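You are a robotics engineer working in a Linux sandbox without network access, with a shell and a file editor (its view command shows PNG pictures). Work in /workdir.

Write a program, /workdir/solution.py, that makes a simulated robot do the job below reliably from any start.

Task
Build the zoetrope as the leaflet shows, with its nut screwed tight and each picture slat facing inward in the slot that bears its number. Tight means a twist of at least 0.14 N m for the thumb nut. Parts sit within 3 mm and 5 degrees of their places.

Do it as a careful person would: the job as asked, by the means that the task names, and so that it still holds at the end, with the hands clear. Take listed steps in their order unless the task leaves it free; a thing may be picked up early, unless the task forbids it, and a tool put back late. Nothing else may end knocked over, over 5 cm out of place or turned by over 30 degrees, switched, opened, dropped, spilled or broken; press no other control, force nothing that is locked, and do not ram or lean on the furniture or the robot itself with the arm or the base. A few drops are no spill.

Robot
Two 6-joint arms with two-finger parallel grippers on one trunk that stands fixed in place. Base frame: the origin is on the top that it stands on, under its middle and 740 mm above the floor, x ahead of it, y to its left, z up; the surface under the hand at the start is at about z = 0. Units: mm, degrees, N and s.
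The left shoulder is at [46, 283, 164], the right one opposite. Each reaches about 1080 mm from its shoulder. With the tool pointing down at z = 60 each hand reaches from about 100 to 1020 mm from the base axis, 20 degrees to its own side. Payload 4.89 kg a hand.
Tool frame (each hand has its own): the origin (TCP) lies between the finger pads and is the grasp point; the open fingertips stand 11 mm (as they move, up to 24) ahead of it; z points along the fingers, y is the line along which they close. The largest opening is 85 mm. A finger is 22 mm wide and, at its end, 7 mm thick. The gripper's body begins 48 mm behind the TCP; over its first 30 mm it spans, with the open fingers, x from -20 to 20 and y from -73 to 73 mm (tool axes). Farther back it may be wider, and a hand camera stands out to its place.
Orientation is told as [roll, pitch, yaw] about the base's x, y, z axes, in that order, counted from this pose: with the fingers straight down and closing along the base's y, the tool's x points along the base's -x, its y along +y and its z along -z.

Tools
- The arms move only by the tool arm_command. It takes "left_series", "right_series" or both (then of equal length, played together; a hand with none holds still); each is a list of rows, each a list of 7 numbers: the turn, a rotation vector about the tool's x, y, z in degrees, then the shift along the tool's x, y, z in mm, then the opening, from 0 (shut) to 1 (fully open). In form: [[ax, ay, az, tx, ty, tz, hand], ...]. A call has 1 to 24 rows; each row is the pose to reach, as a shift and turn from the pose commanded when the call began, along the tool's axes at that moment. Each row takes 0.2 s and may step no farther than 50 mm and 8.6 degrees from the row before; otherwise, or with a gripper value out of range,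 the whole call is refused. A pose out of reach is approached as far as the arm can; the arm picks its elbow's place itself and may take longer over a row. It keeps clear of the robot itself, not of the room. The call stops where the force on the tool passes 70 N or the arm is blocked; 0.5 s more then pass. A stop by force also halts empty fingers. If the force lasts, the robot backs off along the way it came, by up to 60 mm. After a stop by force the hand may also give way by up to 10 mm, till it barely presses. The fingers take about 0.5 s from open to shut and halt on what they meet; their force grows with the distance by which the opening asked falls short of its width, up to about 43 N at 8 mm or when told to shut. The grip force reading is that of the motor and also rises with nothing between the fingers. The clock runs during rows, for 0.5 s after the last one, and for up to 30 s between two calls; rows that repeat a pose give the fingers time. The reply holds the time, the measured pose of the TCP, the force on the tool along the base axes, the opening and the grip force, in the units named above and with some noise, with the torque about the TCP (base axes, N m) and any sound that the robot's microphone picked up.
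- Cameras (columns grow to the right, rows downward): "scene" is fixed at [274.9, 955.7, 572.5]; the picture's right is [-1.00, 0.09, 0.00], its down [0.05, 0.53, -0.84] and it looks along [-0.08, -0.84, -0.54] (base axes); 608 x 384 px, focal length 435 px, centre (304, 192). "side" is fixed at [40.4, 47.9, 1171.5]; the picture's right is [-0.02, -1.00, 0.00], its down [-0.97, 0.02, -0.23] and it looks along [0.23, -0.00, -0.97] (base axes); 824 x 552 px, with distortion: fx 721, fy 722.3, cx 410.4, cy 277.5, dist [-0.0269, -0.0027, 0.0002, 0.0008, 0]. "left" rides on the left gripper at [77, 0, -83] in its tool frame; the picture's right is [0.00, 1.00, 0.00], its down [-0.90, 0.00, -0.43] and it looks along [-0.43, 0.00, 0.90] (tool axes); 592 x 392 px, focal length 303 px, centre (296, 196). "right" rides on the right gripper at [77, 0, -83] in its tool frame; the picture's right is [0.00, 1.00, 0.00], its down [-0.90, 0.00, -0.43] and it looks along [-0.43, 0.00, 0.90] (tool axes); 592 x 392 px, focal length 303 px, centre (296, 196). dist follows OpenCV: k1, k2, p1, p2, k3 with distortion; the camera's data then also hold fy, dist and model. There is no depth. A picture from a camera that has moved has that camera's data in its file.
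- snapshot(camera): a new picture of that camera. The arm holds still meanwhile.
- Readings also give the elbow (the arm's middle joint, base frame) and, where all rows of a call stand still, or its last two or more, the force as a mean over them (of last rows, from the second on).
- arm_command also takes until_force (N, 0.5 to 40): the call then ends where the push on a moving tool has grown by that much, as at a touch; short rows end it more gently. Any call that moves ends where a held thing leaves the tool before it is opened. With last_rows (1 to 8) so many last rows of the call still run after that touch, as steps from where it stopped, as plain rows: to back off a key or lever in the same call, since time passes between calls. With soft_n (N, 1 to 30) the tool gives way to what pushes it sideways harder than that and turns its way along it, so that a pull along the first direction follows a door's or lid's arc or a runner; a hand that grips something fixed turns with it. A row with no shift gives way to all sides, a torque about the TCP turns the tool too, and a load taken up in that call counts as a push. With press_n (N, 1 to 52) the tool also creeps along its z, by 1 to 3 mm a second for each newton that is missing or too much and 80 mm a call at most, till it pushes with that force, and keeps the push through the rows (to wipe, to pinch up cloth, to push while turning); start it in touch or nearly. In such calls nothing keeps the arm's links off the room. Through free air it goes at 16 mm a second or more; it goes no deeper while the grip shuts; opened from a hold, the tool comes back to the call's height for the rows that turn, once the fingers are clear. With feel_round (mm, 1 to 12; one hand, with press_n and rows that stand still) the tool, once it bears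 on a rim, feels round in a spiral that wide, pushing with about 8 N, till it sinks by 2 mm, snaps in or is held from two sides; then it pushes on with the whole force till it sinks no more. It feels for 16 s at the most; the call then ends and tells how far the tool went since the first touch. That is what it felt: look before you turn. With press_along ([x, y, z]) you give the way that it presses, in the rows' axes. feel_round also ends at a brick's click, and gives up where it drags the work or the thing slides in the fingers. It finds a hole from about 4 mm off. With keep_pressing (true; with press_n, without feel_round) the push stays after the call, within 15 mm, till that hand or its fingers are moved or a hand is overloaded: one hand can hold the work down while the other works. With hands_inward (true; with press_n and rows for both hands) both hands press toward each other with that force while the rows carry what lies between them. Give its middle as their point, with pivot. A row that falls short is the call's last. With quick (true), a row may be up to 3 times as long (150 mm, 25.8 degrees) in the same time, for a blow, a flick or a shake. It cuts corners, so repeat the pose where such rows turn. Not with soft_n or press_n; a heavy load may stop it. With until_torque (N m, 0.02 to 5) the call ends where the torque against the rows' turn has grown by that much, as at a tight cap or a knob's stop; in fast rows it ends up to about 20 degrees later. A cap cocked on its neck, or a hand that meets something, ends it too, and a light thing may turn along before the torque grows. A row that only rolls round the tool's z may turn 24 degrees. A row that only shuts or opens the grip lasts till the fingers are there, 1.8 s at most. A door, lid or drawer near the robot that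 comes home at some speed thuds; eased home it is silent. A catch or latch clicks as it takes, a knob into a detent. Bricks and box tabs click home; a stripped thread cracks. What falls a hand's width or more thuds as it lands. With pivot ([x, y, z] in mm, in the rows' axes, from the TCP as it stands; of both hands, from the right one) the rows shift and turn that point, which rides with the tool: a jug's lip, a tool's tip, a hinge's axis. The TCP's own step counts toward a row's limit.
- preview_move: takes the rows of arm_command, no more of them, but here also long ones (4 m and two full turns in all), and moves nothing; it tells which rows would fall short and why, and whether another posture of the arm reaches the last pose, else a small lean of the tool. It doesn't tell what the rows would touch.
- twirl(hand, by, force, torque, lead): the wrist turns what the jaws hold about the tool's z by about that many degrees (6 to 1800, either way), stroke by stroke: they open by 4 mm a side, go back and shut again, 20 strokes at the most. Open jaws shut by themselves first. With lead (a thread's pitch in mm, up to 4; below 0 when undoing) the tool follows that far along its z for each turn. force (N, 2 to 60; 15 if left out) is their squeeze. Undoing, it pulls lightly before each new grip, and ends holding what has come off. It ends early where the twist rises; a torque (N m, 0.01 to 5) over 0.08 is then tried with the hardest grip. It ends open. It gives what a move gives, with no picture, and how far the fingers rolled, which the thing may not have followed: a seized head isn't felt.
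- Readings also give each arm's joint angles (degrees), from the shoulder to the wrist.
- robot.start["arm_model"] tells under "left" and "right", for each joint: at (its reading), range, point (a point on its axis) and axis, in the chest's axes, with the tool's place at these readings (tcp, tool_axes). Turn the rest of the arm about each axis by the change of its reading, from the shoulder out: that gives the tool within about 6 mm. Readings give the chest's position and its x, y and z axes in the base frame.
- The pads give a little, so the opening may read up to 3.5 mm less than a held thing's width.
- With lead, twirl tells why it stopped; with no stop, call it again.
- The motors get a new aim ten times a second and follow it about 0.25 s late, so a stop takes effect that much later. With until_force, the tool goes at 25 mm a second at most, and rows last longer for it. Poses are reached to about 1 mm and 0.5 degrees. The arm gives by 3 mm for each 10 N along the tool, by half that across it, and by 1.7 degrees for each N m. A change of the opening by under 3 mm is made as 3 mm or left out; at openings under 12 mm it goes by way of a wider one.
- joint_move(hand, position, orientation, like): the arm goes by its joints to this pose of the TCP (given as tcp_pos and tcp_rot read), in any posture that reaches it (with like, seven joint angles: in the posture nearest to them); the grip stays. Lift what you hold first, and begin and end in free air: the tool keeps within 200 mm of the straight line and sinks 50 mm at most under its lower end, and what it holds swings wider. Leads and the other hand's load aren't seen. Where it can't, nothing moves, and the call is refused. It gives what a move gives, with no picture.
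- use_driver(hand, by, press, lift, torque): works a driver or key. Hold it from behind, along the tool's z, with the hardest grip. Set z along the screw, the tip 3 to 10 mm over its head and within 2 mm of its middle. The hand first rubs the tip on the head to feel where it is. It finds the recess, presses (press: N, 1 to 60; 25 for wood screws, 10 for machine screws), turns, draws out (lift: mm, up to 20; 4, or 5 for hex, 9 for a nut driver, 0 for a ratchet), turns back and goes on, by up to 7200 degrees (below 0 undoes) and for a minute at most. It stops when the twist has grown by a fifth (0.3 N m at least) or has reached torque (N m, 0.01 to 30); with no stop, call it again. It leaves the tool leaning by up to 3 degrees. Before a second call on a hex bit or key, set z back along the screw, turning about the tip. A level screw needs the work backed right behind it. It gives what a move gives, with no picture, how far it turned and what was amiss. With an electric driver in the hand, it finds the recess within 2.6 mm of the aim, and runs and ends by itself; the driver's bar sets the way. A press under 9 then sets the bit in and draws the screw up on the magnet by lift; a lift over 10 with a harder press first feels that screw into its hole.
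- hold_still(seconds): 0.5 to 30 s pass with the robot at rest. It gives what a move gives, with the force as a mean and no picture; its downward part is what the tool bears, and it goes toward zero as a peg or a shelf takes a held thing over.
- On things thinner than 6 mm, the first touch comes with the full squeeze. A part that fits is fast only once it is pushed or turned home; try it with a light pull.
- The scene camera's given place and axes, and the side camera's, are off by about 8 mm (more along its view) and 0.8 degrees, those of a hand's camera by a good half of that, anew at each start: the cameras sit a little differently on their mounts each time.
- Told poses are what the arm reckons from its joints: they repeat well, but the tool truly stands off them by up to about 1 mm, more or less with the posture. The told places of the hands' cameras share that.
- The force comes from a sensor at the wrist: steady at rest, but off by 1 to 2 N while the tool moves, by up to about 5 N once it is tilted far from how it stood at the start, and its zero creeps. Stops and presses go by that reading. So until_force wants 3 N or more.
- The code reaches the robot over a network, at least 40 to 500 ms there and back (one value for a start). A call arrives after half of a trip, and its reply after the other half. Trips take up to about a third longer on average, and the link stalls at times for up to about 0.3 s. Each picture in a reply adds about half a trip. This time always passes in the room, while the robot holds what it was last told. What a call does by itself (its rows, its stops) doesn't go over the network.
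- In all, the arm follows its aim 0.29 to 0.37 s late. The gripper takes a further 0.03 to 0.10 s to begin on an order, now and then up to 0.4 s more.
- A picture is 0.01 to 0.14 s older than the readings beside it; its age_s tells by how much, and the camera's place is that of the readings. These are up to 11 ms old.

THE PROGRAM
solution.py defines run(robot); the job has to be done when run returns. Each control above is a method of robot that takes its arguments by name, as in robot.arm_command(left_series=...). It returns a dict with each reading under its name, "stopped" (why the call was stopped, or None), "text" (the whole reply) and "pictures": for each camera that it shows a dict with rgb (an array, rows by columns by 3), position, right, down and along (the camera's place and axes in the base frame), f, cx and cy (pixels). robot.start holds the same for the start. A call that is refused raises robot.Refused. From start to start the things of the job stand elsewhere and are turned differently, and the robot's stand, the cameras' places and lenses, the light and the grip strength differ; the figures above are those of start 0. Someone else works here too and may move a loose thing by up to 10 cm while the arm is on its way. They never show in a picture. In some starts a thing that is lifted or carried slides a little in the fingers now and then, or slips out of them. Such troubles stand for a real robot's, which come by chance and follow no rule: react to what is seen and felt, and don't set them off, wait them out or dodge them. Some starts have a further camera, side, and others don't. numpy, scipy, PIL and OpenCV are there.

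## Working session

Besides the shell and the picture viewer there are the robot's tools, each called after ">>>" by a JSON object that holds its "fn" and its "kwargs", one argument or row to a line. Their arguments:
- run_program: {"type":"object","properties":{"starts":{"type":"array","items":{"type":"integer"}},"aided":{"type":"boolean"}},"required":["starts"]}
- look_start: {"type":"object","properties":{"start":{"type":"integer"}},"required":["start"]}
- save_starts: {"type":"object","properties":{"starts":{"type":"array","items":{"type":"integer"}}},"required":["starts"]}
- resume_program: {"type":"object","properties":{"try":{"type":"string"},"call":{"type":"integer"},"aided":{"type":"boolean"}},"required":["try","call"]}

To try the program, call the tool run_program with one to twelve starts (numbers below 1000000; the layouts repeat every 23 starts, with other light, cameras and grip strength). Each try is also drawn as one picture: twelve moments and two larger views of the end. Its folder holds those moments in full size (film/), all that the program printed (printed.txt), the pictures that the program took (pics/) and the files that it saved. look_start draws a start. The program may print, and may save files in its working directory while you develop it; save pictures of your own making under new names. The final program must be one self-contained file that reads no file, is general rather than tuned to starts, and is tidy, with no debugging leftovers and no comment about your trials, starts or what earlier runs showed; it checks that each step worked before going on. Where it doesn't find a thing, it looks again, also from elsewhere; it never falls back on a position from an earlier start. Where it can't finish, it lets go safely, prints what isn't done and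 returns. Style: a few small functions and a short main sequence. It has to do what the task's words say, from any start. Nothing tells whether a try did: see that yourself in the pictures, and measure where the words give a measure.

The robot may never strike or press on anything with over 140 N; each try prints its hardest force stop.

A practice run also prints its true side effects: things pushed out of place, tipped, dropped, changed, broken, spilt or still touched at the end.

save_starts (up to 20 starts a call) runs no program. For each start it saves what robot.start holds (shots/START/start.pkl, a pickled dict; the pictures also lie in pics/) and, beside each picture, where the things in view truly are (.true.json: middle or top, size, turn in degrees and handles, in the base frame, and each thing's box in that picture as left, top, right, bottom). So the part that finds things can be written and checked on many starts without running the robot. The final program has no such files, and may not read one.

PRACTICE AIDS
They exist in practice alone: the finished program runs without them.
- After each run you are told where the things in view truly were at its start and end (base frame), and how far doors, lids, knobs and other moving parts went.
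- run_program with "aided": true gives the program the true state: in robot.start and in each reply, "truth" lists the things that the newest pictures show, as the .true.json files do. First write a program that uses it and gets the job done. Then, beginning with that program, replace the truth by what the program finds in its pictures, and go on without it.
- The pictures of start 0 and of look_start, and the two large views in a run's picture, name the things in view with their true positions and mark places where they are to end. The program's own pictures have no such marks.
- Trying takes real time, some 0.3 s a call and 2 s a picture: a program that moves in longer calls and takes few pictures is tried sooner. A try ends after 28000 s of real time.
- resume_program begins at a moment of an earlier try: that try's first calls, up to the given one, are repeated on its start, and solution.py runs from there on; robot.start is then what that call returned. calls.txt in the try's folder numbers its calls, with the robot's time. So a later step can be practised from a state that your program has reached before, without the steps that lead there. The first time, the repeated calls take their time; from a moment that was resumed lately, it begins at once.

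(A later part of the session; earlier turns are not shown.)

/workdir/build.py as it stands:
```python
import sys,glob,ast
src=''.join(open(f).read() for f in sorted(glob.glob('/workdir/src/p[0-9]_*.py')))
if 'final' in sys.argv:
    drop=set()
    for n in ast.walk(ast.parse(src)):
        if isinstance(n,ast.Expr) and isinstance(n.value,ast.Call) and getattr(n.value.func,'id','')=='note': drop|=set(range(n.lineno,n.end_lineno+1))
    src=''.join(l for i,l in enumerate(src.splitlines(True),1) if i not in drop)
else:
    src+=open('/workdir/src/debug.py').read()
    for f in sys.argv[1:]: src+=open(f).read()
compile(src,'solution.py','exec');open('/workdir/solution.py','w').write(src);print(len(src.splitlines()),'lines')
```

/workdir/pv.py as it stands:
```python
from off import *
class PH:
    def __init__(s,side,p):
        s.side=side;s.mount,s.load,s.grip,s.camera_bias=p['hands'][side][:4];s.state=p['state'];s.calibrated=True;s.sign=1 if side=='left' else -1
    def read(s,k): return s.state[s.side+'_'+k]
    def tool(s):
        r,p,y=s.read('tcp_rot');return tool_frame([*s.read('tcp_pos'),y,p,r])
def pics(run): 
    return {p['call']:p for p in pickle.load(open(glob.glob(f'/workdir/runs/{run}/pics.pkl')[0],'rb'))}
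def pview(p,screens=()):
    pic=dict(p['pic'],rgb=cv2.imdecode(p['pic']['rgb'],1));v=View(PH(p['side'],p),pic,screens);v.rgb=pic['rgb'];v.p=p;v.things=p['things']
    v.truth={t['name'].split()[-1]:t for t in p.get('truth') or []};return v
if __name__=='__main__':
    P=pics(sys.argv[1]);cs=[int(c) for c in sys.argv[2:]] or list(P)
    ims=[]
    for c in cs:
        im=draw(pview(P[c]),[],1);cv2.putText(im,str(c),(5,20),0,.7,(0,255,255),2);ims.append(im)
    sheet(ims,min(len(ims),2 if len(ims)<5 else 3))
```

```bash
cd /workdir; ls runs/075_start18/ runs/075_start18/pics | head -70; cat src/p3_vision.py | sed -n 1,140p
```

```text
runs/075_start18/:
calls.txt
film
film.png
pics
printed.txt
solution.py

runs/075_start18/pics:
000_left.json
000_left.png
000_right.json
000_right.png
000_scene.json
000_scene.png
000_side.json
000_side.png
010_right.json
010_right.png
019_left.json
019_left.png
027_left.json
027_left.png
033_left.json
033_left.png
040_left.json
040_left.png
047_left.json
047_left.png
053_left.json
053_left.png
060_left.json
060_left.png
066_left.json
066_left.png
077_right.json
077_right.png
083_right.json
083_right.png
089_right.json
089_right.png
096_right.json
096_right.png
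1027_left.json
1027_left.png
102_right.json
102_right.png
1033_left.json
1033_left.png
1041_right.json
1041_right.png
1050_left.json
1050_left.png
1056_left.json
1056_left.png
1064_right.json
1064_right.png
1072_left.json
1072_left.png
1078_left.json
1078_left.png
1085_right.json
1085_right.png
1086_right.json
1086_right.png
1093_right.json
1093_right.png
109_right.json
109_right.png
114_right.json
# ---------------------------------------------------------------- seeing

CAMERA = frame(76.84, 0, -83.14, 90, 0, -25.55)  # in the tool's frame
MOUNT_PLAY = np.array([5, 5, 7, .5, .5, .5])  # how far a camera may sit off, in its own axes
ON_TABLE = np.array([20, 20, 0, 10, 0, 0])  # how far a fit may move a thing: x, y, z, yaw, pitch, roll


class View:
    """A hand camera's picture in log colour, with a mask of what is hidden."""

    def __init__(self, hand, picture, screens):
        self.hand, self.focal = hand, picture["f"]
        self.centre = np.array([picture["cx"], picture["cy"]]) - .5
        axes = Rotation.from_matrix(np.transpose([picture[k] for k in ("right", "down", "along")])).as_matrix()
        self.tool = hand.tool()
        self.tool[:3, :3] = axes @ CAMERA[:3, :3].T
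        self.image = np.log(cv2.GaussianBlur(picture["rgb"].astype(np.float32), (0, 0), .7) + 6)
        self.fingers = self.mask(placed(self.tool, fingers(hand.read("finger_gap"))))
        self.hidden = self.fingers | self.mask(screens)

    def unscreened(self):
        """The same picture, for what isn't behind the slats."""
        view = copy(self)
        view.hidden = self.fingers
        return view

    def eye(self):
        return (self.tool @ CAMERA @ self.hand.mount)[:3, 3]

    def project(self, points, mount=None):
        local = carry(inv(self.tool @ CAMERA @ (self.hand.mount if mount is None else mount)), points)
        return self.focal * local[..., :2] / np.maximum(local[..., 2:], 5) + self.centre

    def mask(self, solids):
        mask = np.zeros(self.image.shape[:2], np.uint8)
        for solid in solids:
            cv2.fillConvexPoly(mask, cv2.convexHull(self.project(corners(solid)).round().astype(np.int32)), 1)
        mask[[0, -1]] = mask[:, [0, -1]] = 1
        return cv2.dilate(mask, np.ones((7, 7), np.uint8)) > 0

    def lookup(self, table, pixels):
        column, row = np.moveaxis(pixels.round().astype(int), -1, 0)
        return table[np.clip(row, 0, table.shape[0] - 1), np.clip(column, 0, table.shape[1] - 1)]

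    def sample(self, pixels):
        return cv2.remap(self.image, pixels.astype(np.float32), None, cv2.INTER_LINEAR, borderMode=cv2.BORDER_REPLICATE)

    def colour(self, points):
        """The median log colour at those of the points that show, or None."""
        pixels = self.project(points)
        shown = ~self.lookup(self.hidden, pixels)
        return np.median(self.lookup(self.image, pixels[shown]), 0) if shown.mean() > .5 else None


def outline(edges, eye):
    """The edges' points as seen from the eye: where a wall faces it, the foot of that wall."""
    facing = ((eye[..., None, :] - edges[:, :3]) * edges[:, 6:9]).sum(-1) > 0
    return edges[:, :3] - (facing * edges[:, 12])[..., None] * [0, 0, 1]


def scan(view, edges, base, shifts, width):
    """For each shift of the base frame, the share of the edges that the picture bears out."""
    edges = turned(edges, base)
    points = outline(edges, view.eye() - shifts) + shifts[:, None]
    inner, outer = (view.project(points + side * width * edges[:, 6:9]) for side in (-1, 1))
    shown = ~view.lookup(view.hidden, inner) & ~view.lookup(view.hidden, outer)
    step = ((view.lookup(view.image, outer) - view.lookup(view.image, inner)) * edges[:, 9:12]).sum(-1)
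    return (np.clip(step, -.5, 1) * shown).sum(1) / np.maximum(shown.sum(1), .5 * len(edges))


def search(view, edges, base, span, step, yaws=(0,), allowed=None):
    """The best matching frame within a span (x, y) of the base frame, and its score."""
    axes = [np.arange(-reach, reach + .1, step) for reach in span]
    shifts = np.array(np.meshgrid(*axes, [0])).reshape(3, -1).T
    if allowed:
        shifts = shifts[allowed(shifts + base[:3, 3])]
    best = -1, base
    for yaw in yaws:
        for part in np.array_split(shifts, len(shifts) // 2000 + 1) if len(shifts) else ():
            scores = scan(view, edges, base @ frame(yaw=yaw), part, max(1.5, .9 * step))
            if scores.max() > best[0]:
                best = scores.max(), frame(*part[scores.argmax()]) @ base @ frame(yaw=yaw)
    return best


def match(view, edges, matrix, reach):
    """Pairs each visible model point with the clearest fitting edge within reach (pixels) along its normal."""
    points = outline(edges, carry(inv(matrix), view.eye()))
    pixels, ahead, beyond = (view.project(carry(matrix, points + shift)) for shift in (0, edges[:, 3:6], edges[:, 6:9]))
    along = (ahead - pixels) / norm(ahead - pixels, axis=1, keepdims=True)
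    normal = along[:, ::-1] * [-1, 1]
    normal *= np.sign(((beyond - pixels) * normal).sum(1, keepdims=True))
    offsets = np.arange(-reach - 1, reach + 1.1, .25)
    across = pixels[:, None] + offsets[:, None] * normal[:, None]
    profile = sum(view.sample(across + side * along[:, None]) for side in (-1, 0, 1)) / 3
    slope = ((profile[:, 8:] - profile[:, :-8]) * edges[:, None, 9:12]).sum(-1)
    peak = np.clip(slope.argmax(1), 1, slope.shape[1] - 2)
    before, top, after = (slope[np.arange(len(peak)), peak + k] for k in (-1, 0, 1))
    offset = offsets[4:][peak] + .125 * (before - after) / np.minimum(before - 2 * top + after, -1e-6)
    shown = ~view.lookup(view.hidden, pixels)
    good = shown & (top > .25) & (top >= before) & (top >= after)
    return points[good], (pixels + offset[:, None] * normal)[good], normal[good], shown.sum()


def fit(views, edges, start, freedom, reach=6, tune=False):
    """Moves a model from its start until it lies on edges within reach (pixels); with tune, the camera's mount too.

    Returns the frame and the share of the visible model points that lie on an edge.
    """
    hand = views[0].hand
    scale = np.r_[freedom, MOUNT_PLAY * tune]
    free = np.flatnonzero(scale)
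    state = np.zeros(12)

    def misses(state, pairs):
        matrix, mount = start @ frame(*state[:6]), frame(*state[6:]) if tune else hand.mount
        return np.concatenate([((view.project(carry(matrix, points), mount) - pixels) * normals).sum(1)
                               for view, (points, pixels, normals, _) in zip(views, pairs)])

    for reach in [r for r in (20, 14, 10, 6, 4, 2.5, 2) if r <= reach]:
        if tune:
            hand.mount = frame(*state[6:])
        pairs = [match(view, edges, start @ frame(*state[:6]), reach) for view in views]
        for _ in range(4):
            miss = misses(state, pairs)
            slopes = np.transpose([(misses(state + .01 * np.eye(12)[k], pairs) - miss) / .01 for k in free])
            weighted = slopes.T / (1 + (miss / (reach / 4)) ** 2)
            prior = scale[free] ** -2.0
            state[free] -= np.linalg.solve(weighted @ slopes + np.diag(prior), weighted @ miss + prior * state[free])
    if tune:
        hand.mount = frame(*state[6:])
    shown = max(sum(pair[3] for pair in pairs), .3 * len(edges) * len(views))
    return start @ frame(*state[:6]), (np.abs(misses(state, pairs)) < 1).sum() / shown


def unlikeness(colour):
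    """How far a log colour, taken against cream, is from each number's colour."""
    difference = colour - COLOURS
    return norm(difference - .7 * difference.mean(1, keepdims=True), axis=1)
```

```bash
cd /workdir; sed -n '/STEP the drum/,/STEP the nut/p' runs/076_start18/log.txt | grep -v -e preview -e unreachable | grep -v "truth-in-hand" | cut -c1-170 | sed -n '28,120p'; sed -n '/STEP the drum/,/STEP the nut/p' runs/076_start18/log.txt | grep truth-in-hand | awk 'NR%6==0' | cut -c1-150; grep -c . runs/076_start18/log.txt; grep -a -e TROUBLE -e STEP runs/076_start18/log.txt | cut -c1-150 | tr '\n' ';'
```

```text
269 #222 feel left [-0.42 -0.19 50.5 -0.10 -0.10 -0.20] [-0.20 -0.10 -2.70] stopped in row 2 (left hand): the force on the tool changed by as much as was asked; the comma
269 #222 lower drum [0 0] short 50.5
273 #225 feel left [-0.36 0.62 47.3 0.20 0.20 0.30] [-0.20 -0.10 -2.50] stopped in row 2 (left hand): the force on the tool changed by as much as was asked; the commanded
273 #225 lower drum [1.60 0.00] short 47.3
278 #228 feel left [-0.55 -0.22 45.4 -0.10 -0.10 -0.20] [-0.20 0.00 -2.40] stopped in row 3 (left hand): the force on the tool changed by as much as was asked; the comman
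280 #229 feel left [0.30 -0.10 45.3 -0.10 0.40 -0.10] [-0.10 -0.60 -3.00] stopped in row 2 (left hand): the force on the tool changed by as much as was asked; the command
280 #229 lower drum [0.80 1.39] short 45.3
284 #232 feel left [-0.00 0.06 45.0 0.00 -0.20 -0.00] [-0.60 -0.20 -2.40] stopped in row 2 (left hand): the force on the tool changed by as much as was asked; the command
286 #233 feel left [-0.10 0.10 44.8 0.00 0.00 0.00] [-0.60 0.40 -2.30] stopped in row 2 (left hand): the force on the tool changed by as much as was asked; the commanded 
286 #233 lower drum [-0.80 1.39] short 44.8
290 #236 feel left [0.13 -0.01 44.7 0.00 0.10 -0.00] [-0.20 -0.20 -3.00] stopped in row 2 (left hand): the force on the tool changed by as much as was asked; the commande
292 #237 feel left [-0.20 -0.10 44.6 0.00 0.00 0.00] [-0.80 0.10 -2.70] stopped in row 2 (left hand): the force on the tool changed by as much as was asked; the commanded
292 #237 lower drum [-1.60 0.00] short 44.6
297 #240 feel left [-0.29 -0.06 45.3 0.00 0.10 -0.00] [-0.60 0.20 -2.60] stopped in row 2 (left hand): the force on the tool changed by as much as was asked; the commande
298 #241 feel left [0.20 -0.10 45.3 0.00 0.00 0.00] [-0.20 0.20 -2.60] stopped in row 2 (left hand): the force on the tool changed by as much as was asked; the commanded 
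298 #241 lower drum [-0.80 -1.39] short 45.3
303 #244 feel left [0.27 0.05 45.8 0.00 -0.00 -0.00] [-0.50 -0.30 -1.80] stopped in row 2 (left hand): the force on the tool changed by as much as was asked; the commande
303 #244 lower drum [0.80 -1.39] short 45.8
307 #247 feel left [-0.31 -0.06 45.6 0.00 -0.00 -0.00] [-0.70 0.00 -1.80] stopped in row 2 (left hand): the force on the tool changed by as much as was asked; the command
307 #247 lower drum [3.20 0.00] short 45.6
312 #250 feel left [0.29 0.76 45.1 0.00 -0.10 -0.00] [-0.80 -0.40 -2.90] stopped in row 2 (left hand): the force on the tool changed by as much as was asked; the commande
314 #251 feel left [-0.20 -0.30 45.2 0.00 0.00 0.10] [-0.30 0.00 -2.60] stopped in row 2 (left hand): the force on the tool changed by as much as was asked; the commanded
314 #251 lower drum [2.59 1.88] short 45.2
318 #254 feel left [-0.06 0.22 44.1 0.00 -0.10 -0.00] [-0.30 -0.30 -2.70] stopped in row 3 (left hand): the force on the tool changed by as much as was asked; the command
320 #255 feel left [0.30 -0.10 44.1 0.00 0.10 -0.10] [-0.60 -0.50 -2.60] stopped in row 2 (left hand): the force on the tool changed by as much as was asked; the commande
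320 #255 lower drum [0.99 3.04] short 44.1
324 #258 feel left [-0.55 0.01 42.4 -0.10 0.40 -0.10] [-2.30 2.70 -3.10] stopped in row 3 (left hand): the force on the tool changed by as much as was asked; the commande
326 #259 feel left [-0.10 -0.10 31.9 0.20 0.00 0.30] [-0.70 -2.30 -3.30] stopped in row 3 (left hand): the force on the tool changed by as much as was asked; the commande
326 #259 lower drum [-0.99 3.04] short 31.9
332 #262 feel left [-0.30 0.22 31.0 0.00 -0.30 0.10] [-0.70 -0.40 -3.00] stopped in row 4 (left hand): the force on the tool changed by as much as was asked; the commande
333 #263 feel left [0.20 -0.20 30.8 0.00 0.20 0.00] [0.50 -0.90 -2.90] stopped in row 2 (left hand): the force on the tool changed by as much as was asked; the commanded 
333 #263 lower drum [-2.59 1.88] short 30.8
338 #266 feel left [0.77 0.58 30.9 0.30 0.30 0.60] [1.70 1.90 -1.60] stopped in row 4 (left hand): the force on the tool changed by as much as was asked; the commanded po
340 #267 feel left [0.40 -0.80 30.6 -0.30 -0.40 -0.40] [0.80 0.10 -3.20] stopped in row 2 (left hand): the force on the tool changed by as much as was asked; the commande
340 #267 lower drum [-3.20 0.00] short 30.6
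345 #270 feel left [0.27 1.35 37.7 0.10 0.10 0.30] [1.30 2.20 -4.00] stopped in row 3 (left hand): the force on the tool changed by as much as was asked; the commanded po
347 #271 feel left [0.90 -0.70 29.4 -0.00 -0.20 -0.10] [1.60 -0.20 -3.30] stopped in row 3 (left hand): the force on the tool changed by as much as was asked; the command
347 #271 lower drum [-2.59 -1.88] short 29.4
352 #274 feel left [0.03 0.69 38.8 0.00 -0.00 0.10] [-0.40 -0.30 -2.90] stopped in row 3 (left hand): the force on the tool changed by as much as was asked; the commanded
354 #275 feel left [2.30 -0.70 4.20 0.00 0.40 0.30] [4.50 4.20 9.70] None
354 #275 lower drum [-0.99 -3.04] short 4.20
356 #276 feel left [-0.10 0.10 4.00 -0.10 -0.20 0.10] [3.90 1.60 -4.00] stopped in row 1 (left hand): the force on the tool changed by as much as was asked; the commanded
360 #278 STEP the nut
265 #219 truth-in-hand!! drum [-7.04 0.67 3.25] tilt 38 0.19 at [292.7 77.6 153.9] gap 27.2
273 #225 truth-in-hand!! drum [-4.88 -0.27 4.29] tilt 25 0.32 at [293.6 77.8 145.5] gap 26.8
282 #231 truth-in-hand!! drum [-5.49 -0.22 4.56] tilt 24 0.20 at [292.4 79.3 152.1] gap 26.8
292 #237 truth-in-hand!! drum [-5.00 -0.37 4.57] tilt 24 0.10 at [290.8 77.9 142.8] gap 26.8
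301 #243 truth-in-hand!! drum [-4.96 -0.37 4.59] tilt 24 0.00 at [292.8 75.9 151.8] gap 26.8
310 #249 truth-in-hand!! drum [-5.08 0.23 4.24] tilt 24 0.10 at [296.1 78.9 151.6] gap 26.8
320 #255 truth-in-hand!! drum [-4.48 0.27 4.31] tilt 24 0.08 at [294.4 80.4 142.3] gap 26.8
329 #261 truth-in-hand!! drum [-3.28 0.38 4.86] tilt 18 0.31 at [290.8 80.3 152.1] gap 26.8
340 #267 truth-in-hand!! drum [-2.27 -0.22 4.01] tilt 12 0.19 at [290.5 78.2 128.8] gap 26.8
350 #273 truth-in-hand!! drum [-1.66 -0.17 4.46] tilt 9 0.08 at [290.9 74.5 151.8] gap 26.8
588
0 #0 STEP finding the parts;120 #96 STEP the collar;170 #135 STEP the drum;360 #278 STEP the nut;566 #297 STEP tuning the cameras;648 #357 STEP slat 10;692 #386 STEP slat 11;737 #415 STEP slat 12;781 #444 STEP slat 1;824 #473 STEP slat 2;869 #502 STEP slat 3;912 #530 STEP slat 4;959 #559 STEP slat 5;1006 #589 STEP slat 6;1053 #618 STEP slat 7;1103 #650 STEP slat 8;1154 #682 STEP slat 9;1200 #710 STEP the hoop;1667 #1034 STEP standing the slats upright;
```

```bash
cd /workdir; grep -a " grip drum" runs/0[5-7]*/log.txt | cut -c1-190 | awk '{print $1, $NF}' | tr '\n' ';'; echo; grep -a "truth-in-hand!! drum" runs/0[3-7]*/log.txt | awk -F: '{print $1}' | uniq -c; python3 pv.py 076_start18 211 213 220
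```

```text
runs/050_start184/log.txt:161 0.99;runs/050_start185/log.txt:135 0.97;runs/050_start186/log.txt:194 0.84;runs/050_start187/log.txt:157 0.96;runs/050_start188/log.txt:152 0.99;runs/050_start189/log.txt:166 0.95;runs/050_start190/log.txt:172 0.95;runs/050_start191/log.txt:151 0.97;runs/050_start192/log.txt:166 0.87;runs/050_start193/log.txt:137 0.97;runs/050_start194/log.txt:134 0.97;runs/050_start195/log.txt:173 0.88;runs/060_start230/log.txt:145 0.96;runs/060_start231/log.txt:250 0.96;runs/060_start232/log.txt:179 0.91;runs/060_start233/log.txt:156 0.88;runs/060_start234/log.txt:188 0.96;runs/060_start235/log.txt:202 0.94;runs/060_start236/log.txt:189 0.91;runs/060_start237/log.txt:156 0.92;runs/060_start238/log.txt:145 0.97;runs/060_start239/log.txt:189 0.89;runs/060_start240/log.txt:188 0.97;runs/060_start241/log.txt:178 0.98;runs/064_start209/log.txt:148 0.98;runs/064_start210/log.txt:156 0.99;runs/064_start211/log.txt:188 0.97;runs/064_start213/log.txt:243 0.97;runs/064_start214/log.txt:162 1.00;runs/064_start215/log.txt:150 0.99;runs/064_start216/log.txt:153 0.99;runs/064_start217/log.txt:151 0.93;runs/064_start218/log.txt:137 0.97;runs/065_start213/log.txt:331 0.97;runs/066_start212/log.txt:217 0.98;runs/066_start215/log.txt:157 0.98;runs/066_start218/log.txt:145 0.97;runs/066_start253/log.txt:207 0.99;runs/066_start254/log.txt:153 0.98;runs/066_start255/log.txt:147 0.97;runs/066_start256/log.txt:178 0.91;runs/066_start257/log.txt:148 0.95;runs/066_start258/log.txt:164 0.97;runs/066_start259/log.txt:183 0.97;runs/066_start260/log.txt:162 0.96;runs/066_start261/log.txt:170 0.97;runs/068_start276/log.txt:181 0.98;runs/068_start277/log.txt:169 0.99;runs/068_start278/log.txt:171 0.92;runs/068_start279/log.txt:178 0.97;runs/068_start280/log.txt:195 0.97;runs/068_start281/log.txt:225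 0.97;runs/068_start282/log.txt:189 0.97;runs/068_start283/log.txt:146 0.97;runs/068_start284/log.txt:161 0.98;runs/068_start286/log.txt:193 0.97;runs/068_start287/log.txt:165 0.97;runs/076_start14/log.txt:183 0.96;runs/076_start18/log.txt:265 0.12;
      3 runs/035_start116/log.txt
      2 runs/035_start118/log.txt
      2 runs/035_start125/log.txt
      2 runs/043_start140/log.txt
      3 runs/043_start143/log.txt
      1 runs/050_start186/log.txt
      2 runs/050_start188/log.txt
      3 runs/060_start233/log.txt
      2 runs/060_start234/log.txt
     62 runs/076_start18/log.txt
```

View /workdir/v/a.png

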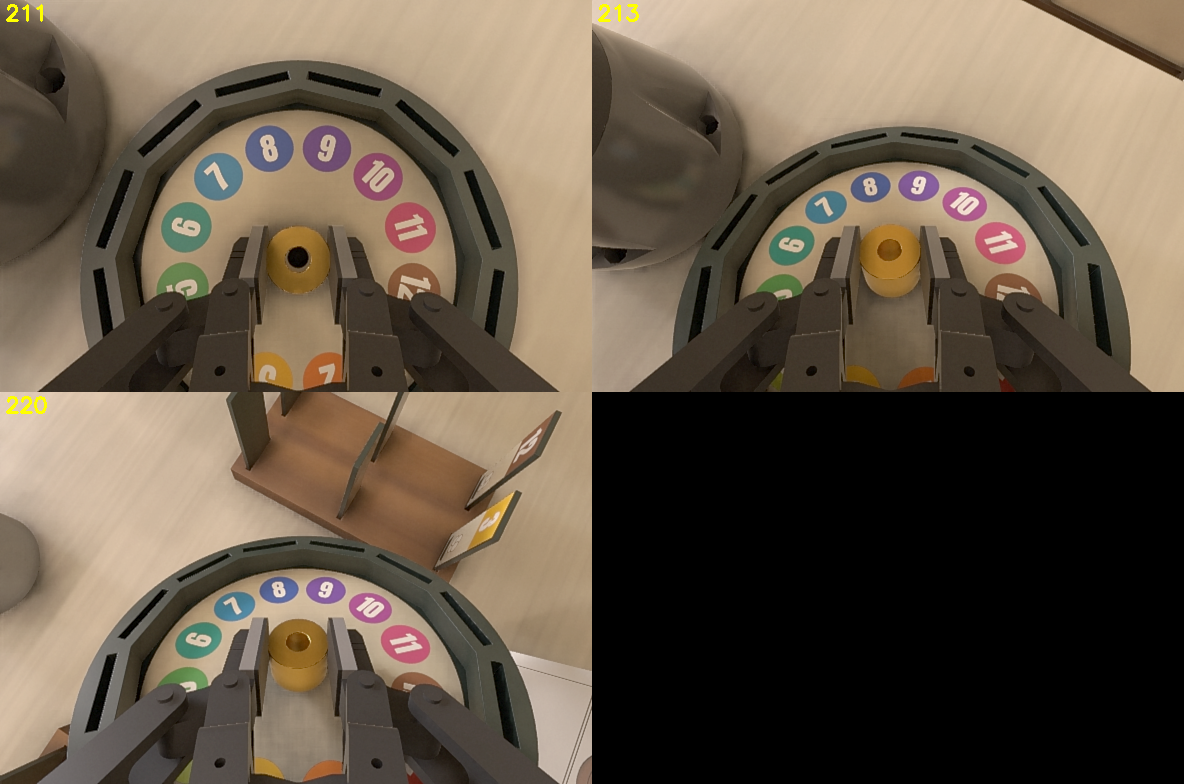

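```bash
cd /workdir; grep -a "truth-in-hand!! drum" runs/0[3-6]*/log.txt | cut -c1-170; grep -a "closed drum" runs/0[5-7]*/log.txt | awk '{print $5}' | sort | uniq -c | tr '\n' ';'; echo; grep -a "chose take the drum" runs/0[5-7]*/log.txt | awk '{print $12}' | sort | uniq -c;  sed -n '/STEP the hoop/,$p' runs/076_start18/log.txt | grep -v -e preview -e unreach -e chose -e feel -e measure | cut -c1-150 | head -70
```

```text
runs/035_start116/log.txt:181 #119 truth-in-hand!! drum [-3.33 -0.12 2.94] tilt 0 0.27 at [360.2 41.2 150.8] gap 28.1
runs/035_start116/log.txt:181 #120 truth-in-hand!! drum [-3.33 -0.12 2.94] tilt 0 0.27 at [360.2 41.2 150.8] gap 28.1
runs/035_start116/log.txt:185 #122 truth-in-hand!! drum [-0.33 0.30 -0.27] tilt 2 0.28 at [359.6 42.0 125.6] gap 28.1
runs/035_start118/log.txt:132 #104 truth-in-hand!! drum [-4.55 0.38 4.44] tilt 1 0.34 at [327.2 112.7 151.3] gap 28.0
runs/035_start118/log.txt:132 #105 truth-in-hand!! drum [-4.55 0.38 4.44] tilt 1 0.34 at [327.2 112.7 151.3] gap 28.0
runs/035_start125/log.txt:135 #108 truth-in-hand!! drum [-3.17 -0.57 3.54] tilt 0 0.19 at [342.6 116.9 152.1] gap 28.1
runs/035_start125/log.txt:135 #109 truth-in-hand!! drum [-3.17 -0.57 3.54] tilt 0 0.19 at [342.6 116.9 152.1] gap 28.1
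runs/043_start140/log.txt:137 #108 truth-in-hand!! drum [-4.46 0.02 5.29] tilt 0 0.13 at [364.7 107.7 150.6] gap 27.9
runs/043_start140/log.txt:137 #109 truth-in-hand!! drum [-4.46 0.02 5.29] tilt 0 0.13 at [364.7 107.7 150.6] gap 27.9
runs/043_start143/log.txt:154 #109 truth-in-hand!! drum [-31.0 -0.02 45.4] tilt 0 0.26 at [427.1 515.4 88.4] gap 0.00
runs/043_start143/log.txt:197 #141 truth-in-hand!! drum [-2.93 -0.07 5.65] tilt 0 0.38 at [334.3 80.2 103.2] gap 26.9
runs/043_start143/log.txt:198 #142 truth-in-hand!! drum [-2.85 0.06 5.57] tilt 0 0.38 at [334.4 80.1 103.1] gap 26.9
runs/050_start186/log.txt:166 #105 truth-in-hand!! drum [-31.3 -0.49 44.8] tilt 0 0.33 at [281.0 487.6 87.3] gap 0.00
runs/050_start188/log.txt:152 #130 truth-in-hand!! drum [-3.53 0.48 4.96] tilt 0 0.13 at [346.7 128.7 152.8] gap 26.8
runs/050_start188/log.txt:152 #131 truth-in-hand!! drum [-3.53 0.48 4.96] tilt 0 0.13 at [346.7 128.7 152.8] gap 26.8
runs/060_start233/log.txt:153 #125 truth-in-hand!! drum [-3.07 0.29 3.71] tilt 0 0.39 at [281.8 468.8 151.5] gap 28.0
runs/060_start233/log.txt:156 #126 truth-in-hand!! drum [-4.30 0.10 3.89] tilt 1 0.22 at [326.1 111.9 151.3] gap 28.0
runs/060_start233/log.txt:156 #127 truth-in-hand!! drum [-4.30 0.10 3.89] tilt 1 0.22 at [326.1 111.9 151.3] gap 28.0
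runs/060_start234/log.txt:188 #147 truth-in-hand!! drum [-4.17 0.29 4.94] tilt 0 0.22 at [346.9 128.8 152.3] gap 26.9
runs/060_start234/log.txt:188 #148 truth-in-hand!! drum [-4.58 -0.58 4.65] tilt 0 0.22 at [346.9 128.8 152.3] gap 26.9
      1 26.6;      7 26.7;      7 26.8;      8 26.9;      1 27.2;      1 27.4;     12 27.9;      7 28.0;     13 28.1;      4 28.2;
    102 35.0
      1 45.0
1200 #710 STEP the hoop
1223 #725 leans [4.06 4.01 4.10 4.05 -0.09 2.44 -3.86 0.40 -1.40 4.02 -0.22 0.05]
1240 #734 push 1 1.00 0.46 left
1258 #744 push 2 1.00 0.93 left
1273 #754 push 3 1.00 0.77 left
1288 #764 push 4 1.00 0.04 left
1305 #774 push 6 1.00 0.23 left
1320 #784 push 7 -1.00 0.11 left
1336 #794 push 10 1.00 -0.11 left
1350 #806 leans [-1.39 -0.04 -4.05 -4.07 -0.15 -0.56 4.10 0.35 -1.47 -4.20 -0.29 -0.09]
1364 #815 push 3 -1.00 0.01 left
1379 #825 push 4 -1.00 0.20 left
1396 #835 push 7 1.00 0.46 left
1412 #845 push 10 -1.00 -0.84 left
1426 #857 leans [-1.33 -0.19 1.76 1.47 0.03 0.01 -0.12 0.35 -1.47 0.18 -0.28 -0.01]
1441 #866 push 3 1.00 1.19 left
1456 #876 push 4 1.00 0.34 left
1470 #888 leans [-1.34 -0.15 1.59 -3.99 -0.01 -0.02 -0.12 0.36 -1.46 0.68 -0.27 -0.04]
1484 #897 push 3 1.00 0.08 left
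1499 #907 push 4 -1.00 0.11 left
1513 #919 leans [-1.31 -0.16 -3.94 4.10 -0.07 -0.01 -0.10 0.42 -1.41 0.62 -0.21 0.02]
1528 #928 push 3 -1.00 -0.42 left
1543 #938 push 4 1.00 0.14 left
1557 #950 leans [-1.35 -0.21 4.05 4.01 -0.11 -0.09 -0.18 0.34 -1.45 0.01 -0.26 -0.05]
1572 #959 push 3 1.00 0.39 left
1587 #969 push 4 1.00 0.25 left
1601 #981 leans [-1.27 -0.14 -0.63 -1.27 -0.01 0.00 -0.10 0.41 -1.43 0.22 -0.19 0.07]
1628 #1007 before closing [268.2 -256.8 25.4 -15.1 0.00 0.10] [0.10 -0.70 1.20]
1631 #1008 closed hoop 15.6 41.0 [0.10 -0.30 2.20]
1631 #1009 truth-in-hand!! hoop [-1.61 -0.40 -2.00] tilt 1 0.20 at [268.2 -256.7 25.8] gap 15.6
1631 #1009 pic closed
1633 #1010 truth-in-hand!! hoop [-1.10 -0.43 -2.30] tilt 1 0.20 at [268.7 -256.8 80.5] gap 15.6
1633 #1011 truth-in-hand!! hoop [-1.10 -0.43 -2.30] tilt 1 0.20 at [268.7 -256.8 80.5] gap 15.6
1633 #1011 pic lifted
1638 #1015 truth-in-hand!! hoop [-1.00 0.24 -1.73] tilt 2 0.22 at [267.6 -256.4 234.6] gap 15.6
1642 #1016 truth-in-hand!! hoop [-1.66 -0.33 -2.49] tilt 2 0.00 at [313.9 167.1 236.0] gap 15.6
1644 #1017 truth-in-hand!! hoop [-1.60 -0.70 -2.49] tilt 2 0.00 at [311.2 168.4 209.0] gap 15.6
1644 #1018 truth-in-hand!! hoop [-1.60 -0.70 -2.49] tilt 2 0.00 at [311.2 168.4 209.0] gap 15.6
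1644 #1018 grip hoop <[0.37 -88.5 25.5 165.0 0.00 180.0]> seen <[-1.92 -87.8 29.3 165.0 0.78 -178.5]> 0.62
1646 #1019 truth-in-hand!! hoop [0.51 -1.10 -6.39] tilt 3 0.28 at [309.2 167.7 197.7] gap 15.6
1651 #1020 truth-in-hand!! hoop [0.74 -0.71 -6.23] tilt 3 0.12 at [309.6 168.5 175.4] gap 15.6
1651 #1021 truth-in-hand!! hoop [0.75 -0.74 -7.23] tilt 3 0.12 at [309.6 168.5 175.4] gap 15.6
1651 #1021 grip hoop <[-1.92 -87.8 29.3 165.0 0.78 -178.5]> seen <[-1.70 -87.9 28.2 165.0 0.06 -179.2]> 0.70
1651 #1021 hoop <[288.6 82.4 149.8 0.31 0.67 -0.73]> <[288.3 82.1 149.0 0.00 0.00 0.00]>
1667 #1034 hoop seen <[288.2 82.8 148.6 0.00 0.00 0.00]> <[288.3 82.1 149.0 0.00 0.00 0.00]> 0.83
1667 #1034 STEP standing the slats upright
1687 #1048 leans [-1.26 -0.04 -0.61 -1.30 -0.05 0.01 -0.13 0.37 -1.13 0.77 -0.25 -0.02]
1687 #1048 hoop seen <[287.8 82.6 148.6 0.00 0.00 0.00]> <[288.2 82.1 149.0 0.00 0.00 0.00]> 0.83
1694 #1051 END cpu 18.8
```

```bash
cd /workdir; export OMP_NUM_THREADS=1; cat resume.py exp4.py pv.py; python3 - <<'E'
import re
for run in ("075_start14",):
    L=[l.split() for l in open(f"runs/{run}/calls.txt")]
    s=""
    for l in L:
        if l[3]=="preview_move": continue
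        s+= {"arm_command":"a","snapshot":f"S{l[0]} "}.get(l[3], l[3][0].upper())
    print(s)
E
```

```text
# python3 resume.py RUN SNAPSHOT_CALL experiment.py : solution.py that restores the bench as it was at that snapshot
import sys,pickle,glob,base64,subprocess
P={p['call']:p for p in pickle.load(open(glob.glob(f'/workdir/runs/{sys.argv[1]}/pics.pkl')[0],'rb'))}
p=P[int(sys.argv[2])]
st=dict(things={k:v.tolist() for k,v in p['things'].items()},built=p['built'],call=p['call'],
        hands={s:[x.tolist() if hasattr(x,'tolist') else x for x in h] for s,h in p['hands'].items()})
open('/tmp/res.py','w').write('''
STATE = %r
def restore(robot):
    o = robot.hold_still(seconds=.5)
    robot.start = dict(o, pictures={s: dict(position=np.zeros(3)) for s in ("left", "right")})
    b = Bench(robot); b.things.update({k: np.array(v) for k, v in STATE["things"].items()}); b.built = STATE["built"]
    for h in b.hands:
        m, h.load, g, bias = STATE["hands"][h.side][:4]
        h.mount, h.grip, h.calibrated = np.array(m), None if g is None else np.array(g), True
        h.gap = 0 if h.load else min(85, h.read("finger_gap"))
    return b
def _run(robot): experiment(restore(robot), robot)
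''' % st)
subprocess.run(['python3','build.py','/tmp/res.py',sys.argv[3]])
def stand_on_rim(bench, hand, yaw):
    place = lower_to_table(bench, hand, tilts=(50, -40))
    pose = partial(tilted, hand, frame(*place[:3, 3], hand.pose()[3]))
    hand.release(36)
    hand.move(pose(14.5, 0), pose(14.5, 50), pose(10.5, 50))
    hand.set_gap(0)
    hand.move(pose(24, 50), pose(24, 0), pose(24, 0) + [0, 0, 0, yaw, 0, 0], pose(24, -40) + [0, 0, 0, yaw, 0, 0])
    hand.feel(pose(14, -40) + [0, 0, 0, yaw, 0, 0], 4, step=2)
    hand.release(44)
    hand.move(raised(hand.pose(), 50))
    bench.look(hand)
    bench.put("nut", place); bench.slips["nut"] = place
def experiment(bench, robot):
    for yaw in (40, -55, 85):
        note("==== STAGE", yaw)
        stand_on_rim(bench, bench.right, yaw)
        print(attempt(bench, hold_nut, 4))
        bench.look(bench.right); note("pic final")
from off import *
class PH:
    def __init__(s,side,p):
        s.side=side;s.mount,s.load,s.grip,s.camera_bias=p['hands'][side][:4];s.state=p['state'];s.calibrated=True;s.sign=1 if side=='left' else -1
    def read(s,k): return s.state[s.side+'_'+k]
    def tool(s):
        r,p,y=s.read('tcp_rot');return tool_frame([*s.read('tcp_pos'),y,p,r])
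def pics(run): 
    return {p['call']:p for p in pickle.load(open(glob.glob(f'/workdir/runs/{run}/pics.pkl')[0],'rb'))}
def pview(p,screens=()):
    pic=dict(p['pic'],rgb=cv2.imdecode(p['pic']['rgb'],1));v=View(PH(p['side'],p),pic,screens);v.rgb=pic['rgb'];v.p=p;v.things=p['things']
    v.truth={t['name'].split()[-1]:t for t in p.get('truth') or []};return v
if __name__=='__main__':
    P=pics(sys.argv[1]);cs=[int(c) for c in sys.argv[2:]] or list(P)
    ims=[]
    for c in cs:
        im=draw(pview(P[c]),[],1);cv2.putText(im,str(c),(5,20),0,.7,(0,255,255),2);ims.append(im)
    sheet(ims,min(len(ims),2 if len(ims)<5 else 3))
aaaaS9 aaS16 aaaS23 aS28 aS33 aaS39 aS44 aaS50 aS55 aaaaS64 aS69 aS74 aaS80 aS85 aaS91 aS96 aaaaS107 aaaaaaaaaS121 aaaS125 aaaaaaS138 aaaaaaaaaaaaaaS162 aaaaaaS175 aaaaaS187 aaaaaS199 aaaaaS206 aaaaS215 aaS232 aS260 aaaaaaaS272 aaaaaS278 aaaaS287 aaaTTTTaaaaaaS305 aS310 aS315 aaS321 aaS327 aaaaS336 aS341 aS346 aaS352 aS357 aaaaS368 aaaaaaaaaS380 aaaaaaaaS395 aaaaaaaaaS407 aaaaaaaaS422 aaaaaaaaaS434 aaaaaaaaS449 aaaaaaaaaS461 aaaaaaaaS476 aaaaaaaaaS488 aaaaaaaS501 aaaaaaaaaS513 aaaaaaaaS528 aaaaaaaaaS540 aaaaaaaaS555 aaaaaaaaaS567 aaaaaaaaaS583 aaaaaaaaaaS596 aaaaaaaaaaaS617 aaaaaaaaaaS630 aaaaaaaaS645 aaaaaaaaaS657 aaaaaaaS670 aaaaaaaaaS682 aaaaaaaaaS696 aaS702 aaaaaaaaaaaaaaaaaaaaaaaaaaaaaaaaaaaaaaaaaaaaaaaaaaaaaaaaaaaaaaaaaS798 aS803 aaaaaaaaaaaaaaaaaaaaaaaaaaaaaaaaaaaaaS859 aS864 aaaaS875 aS880 aS887 aaaaaaaaS900 aaS903 aaaaS911 aS916 aaaaS925 aS930 aaaaaaaaaaaaaaaaaaaaaaaaaaaaaaaaaaaaaaaS982 aS987 aa
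```

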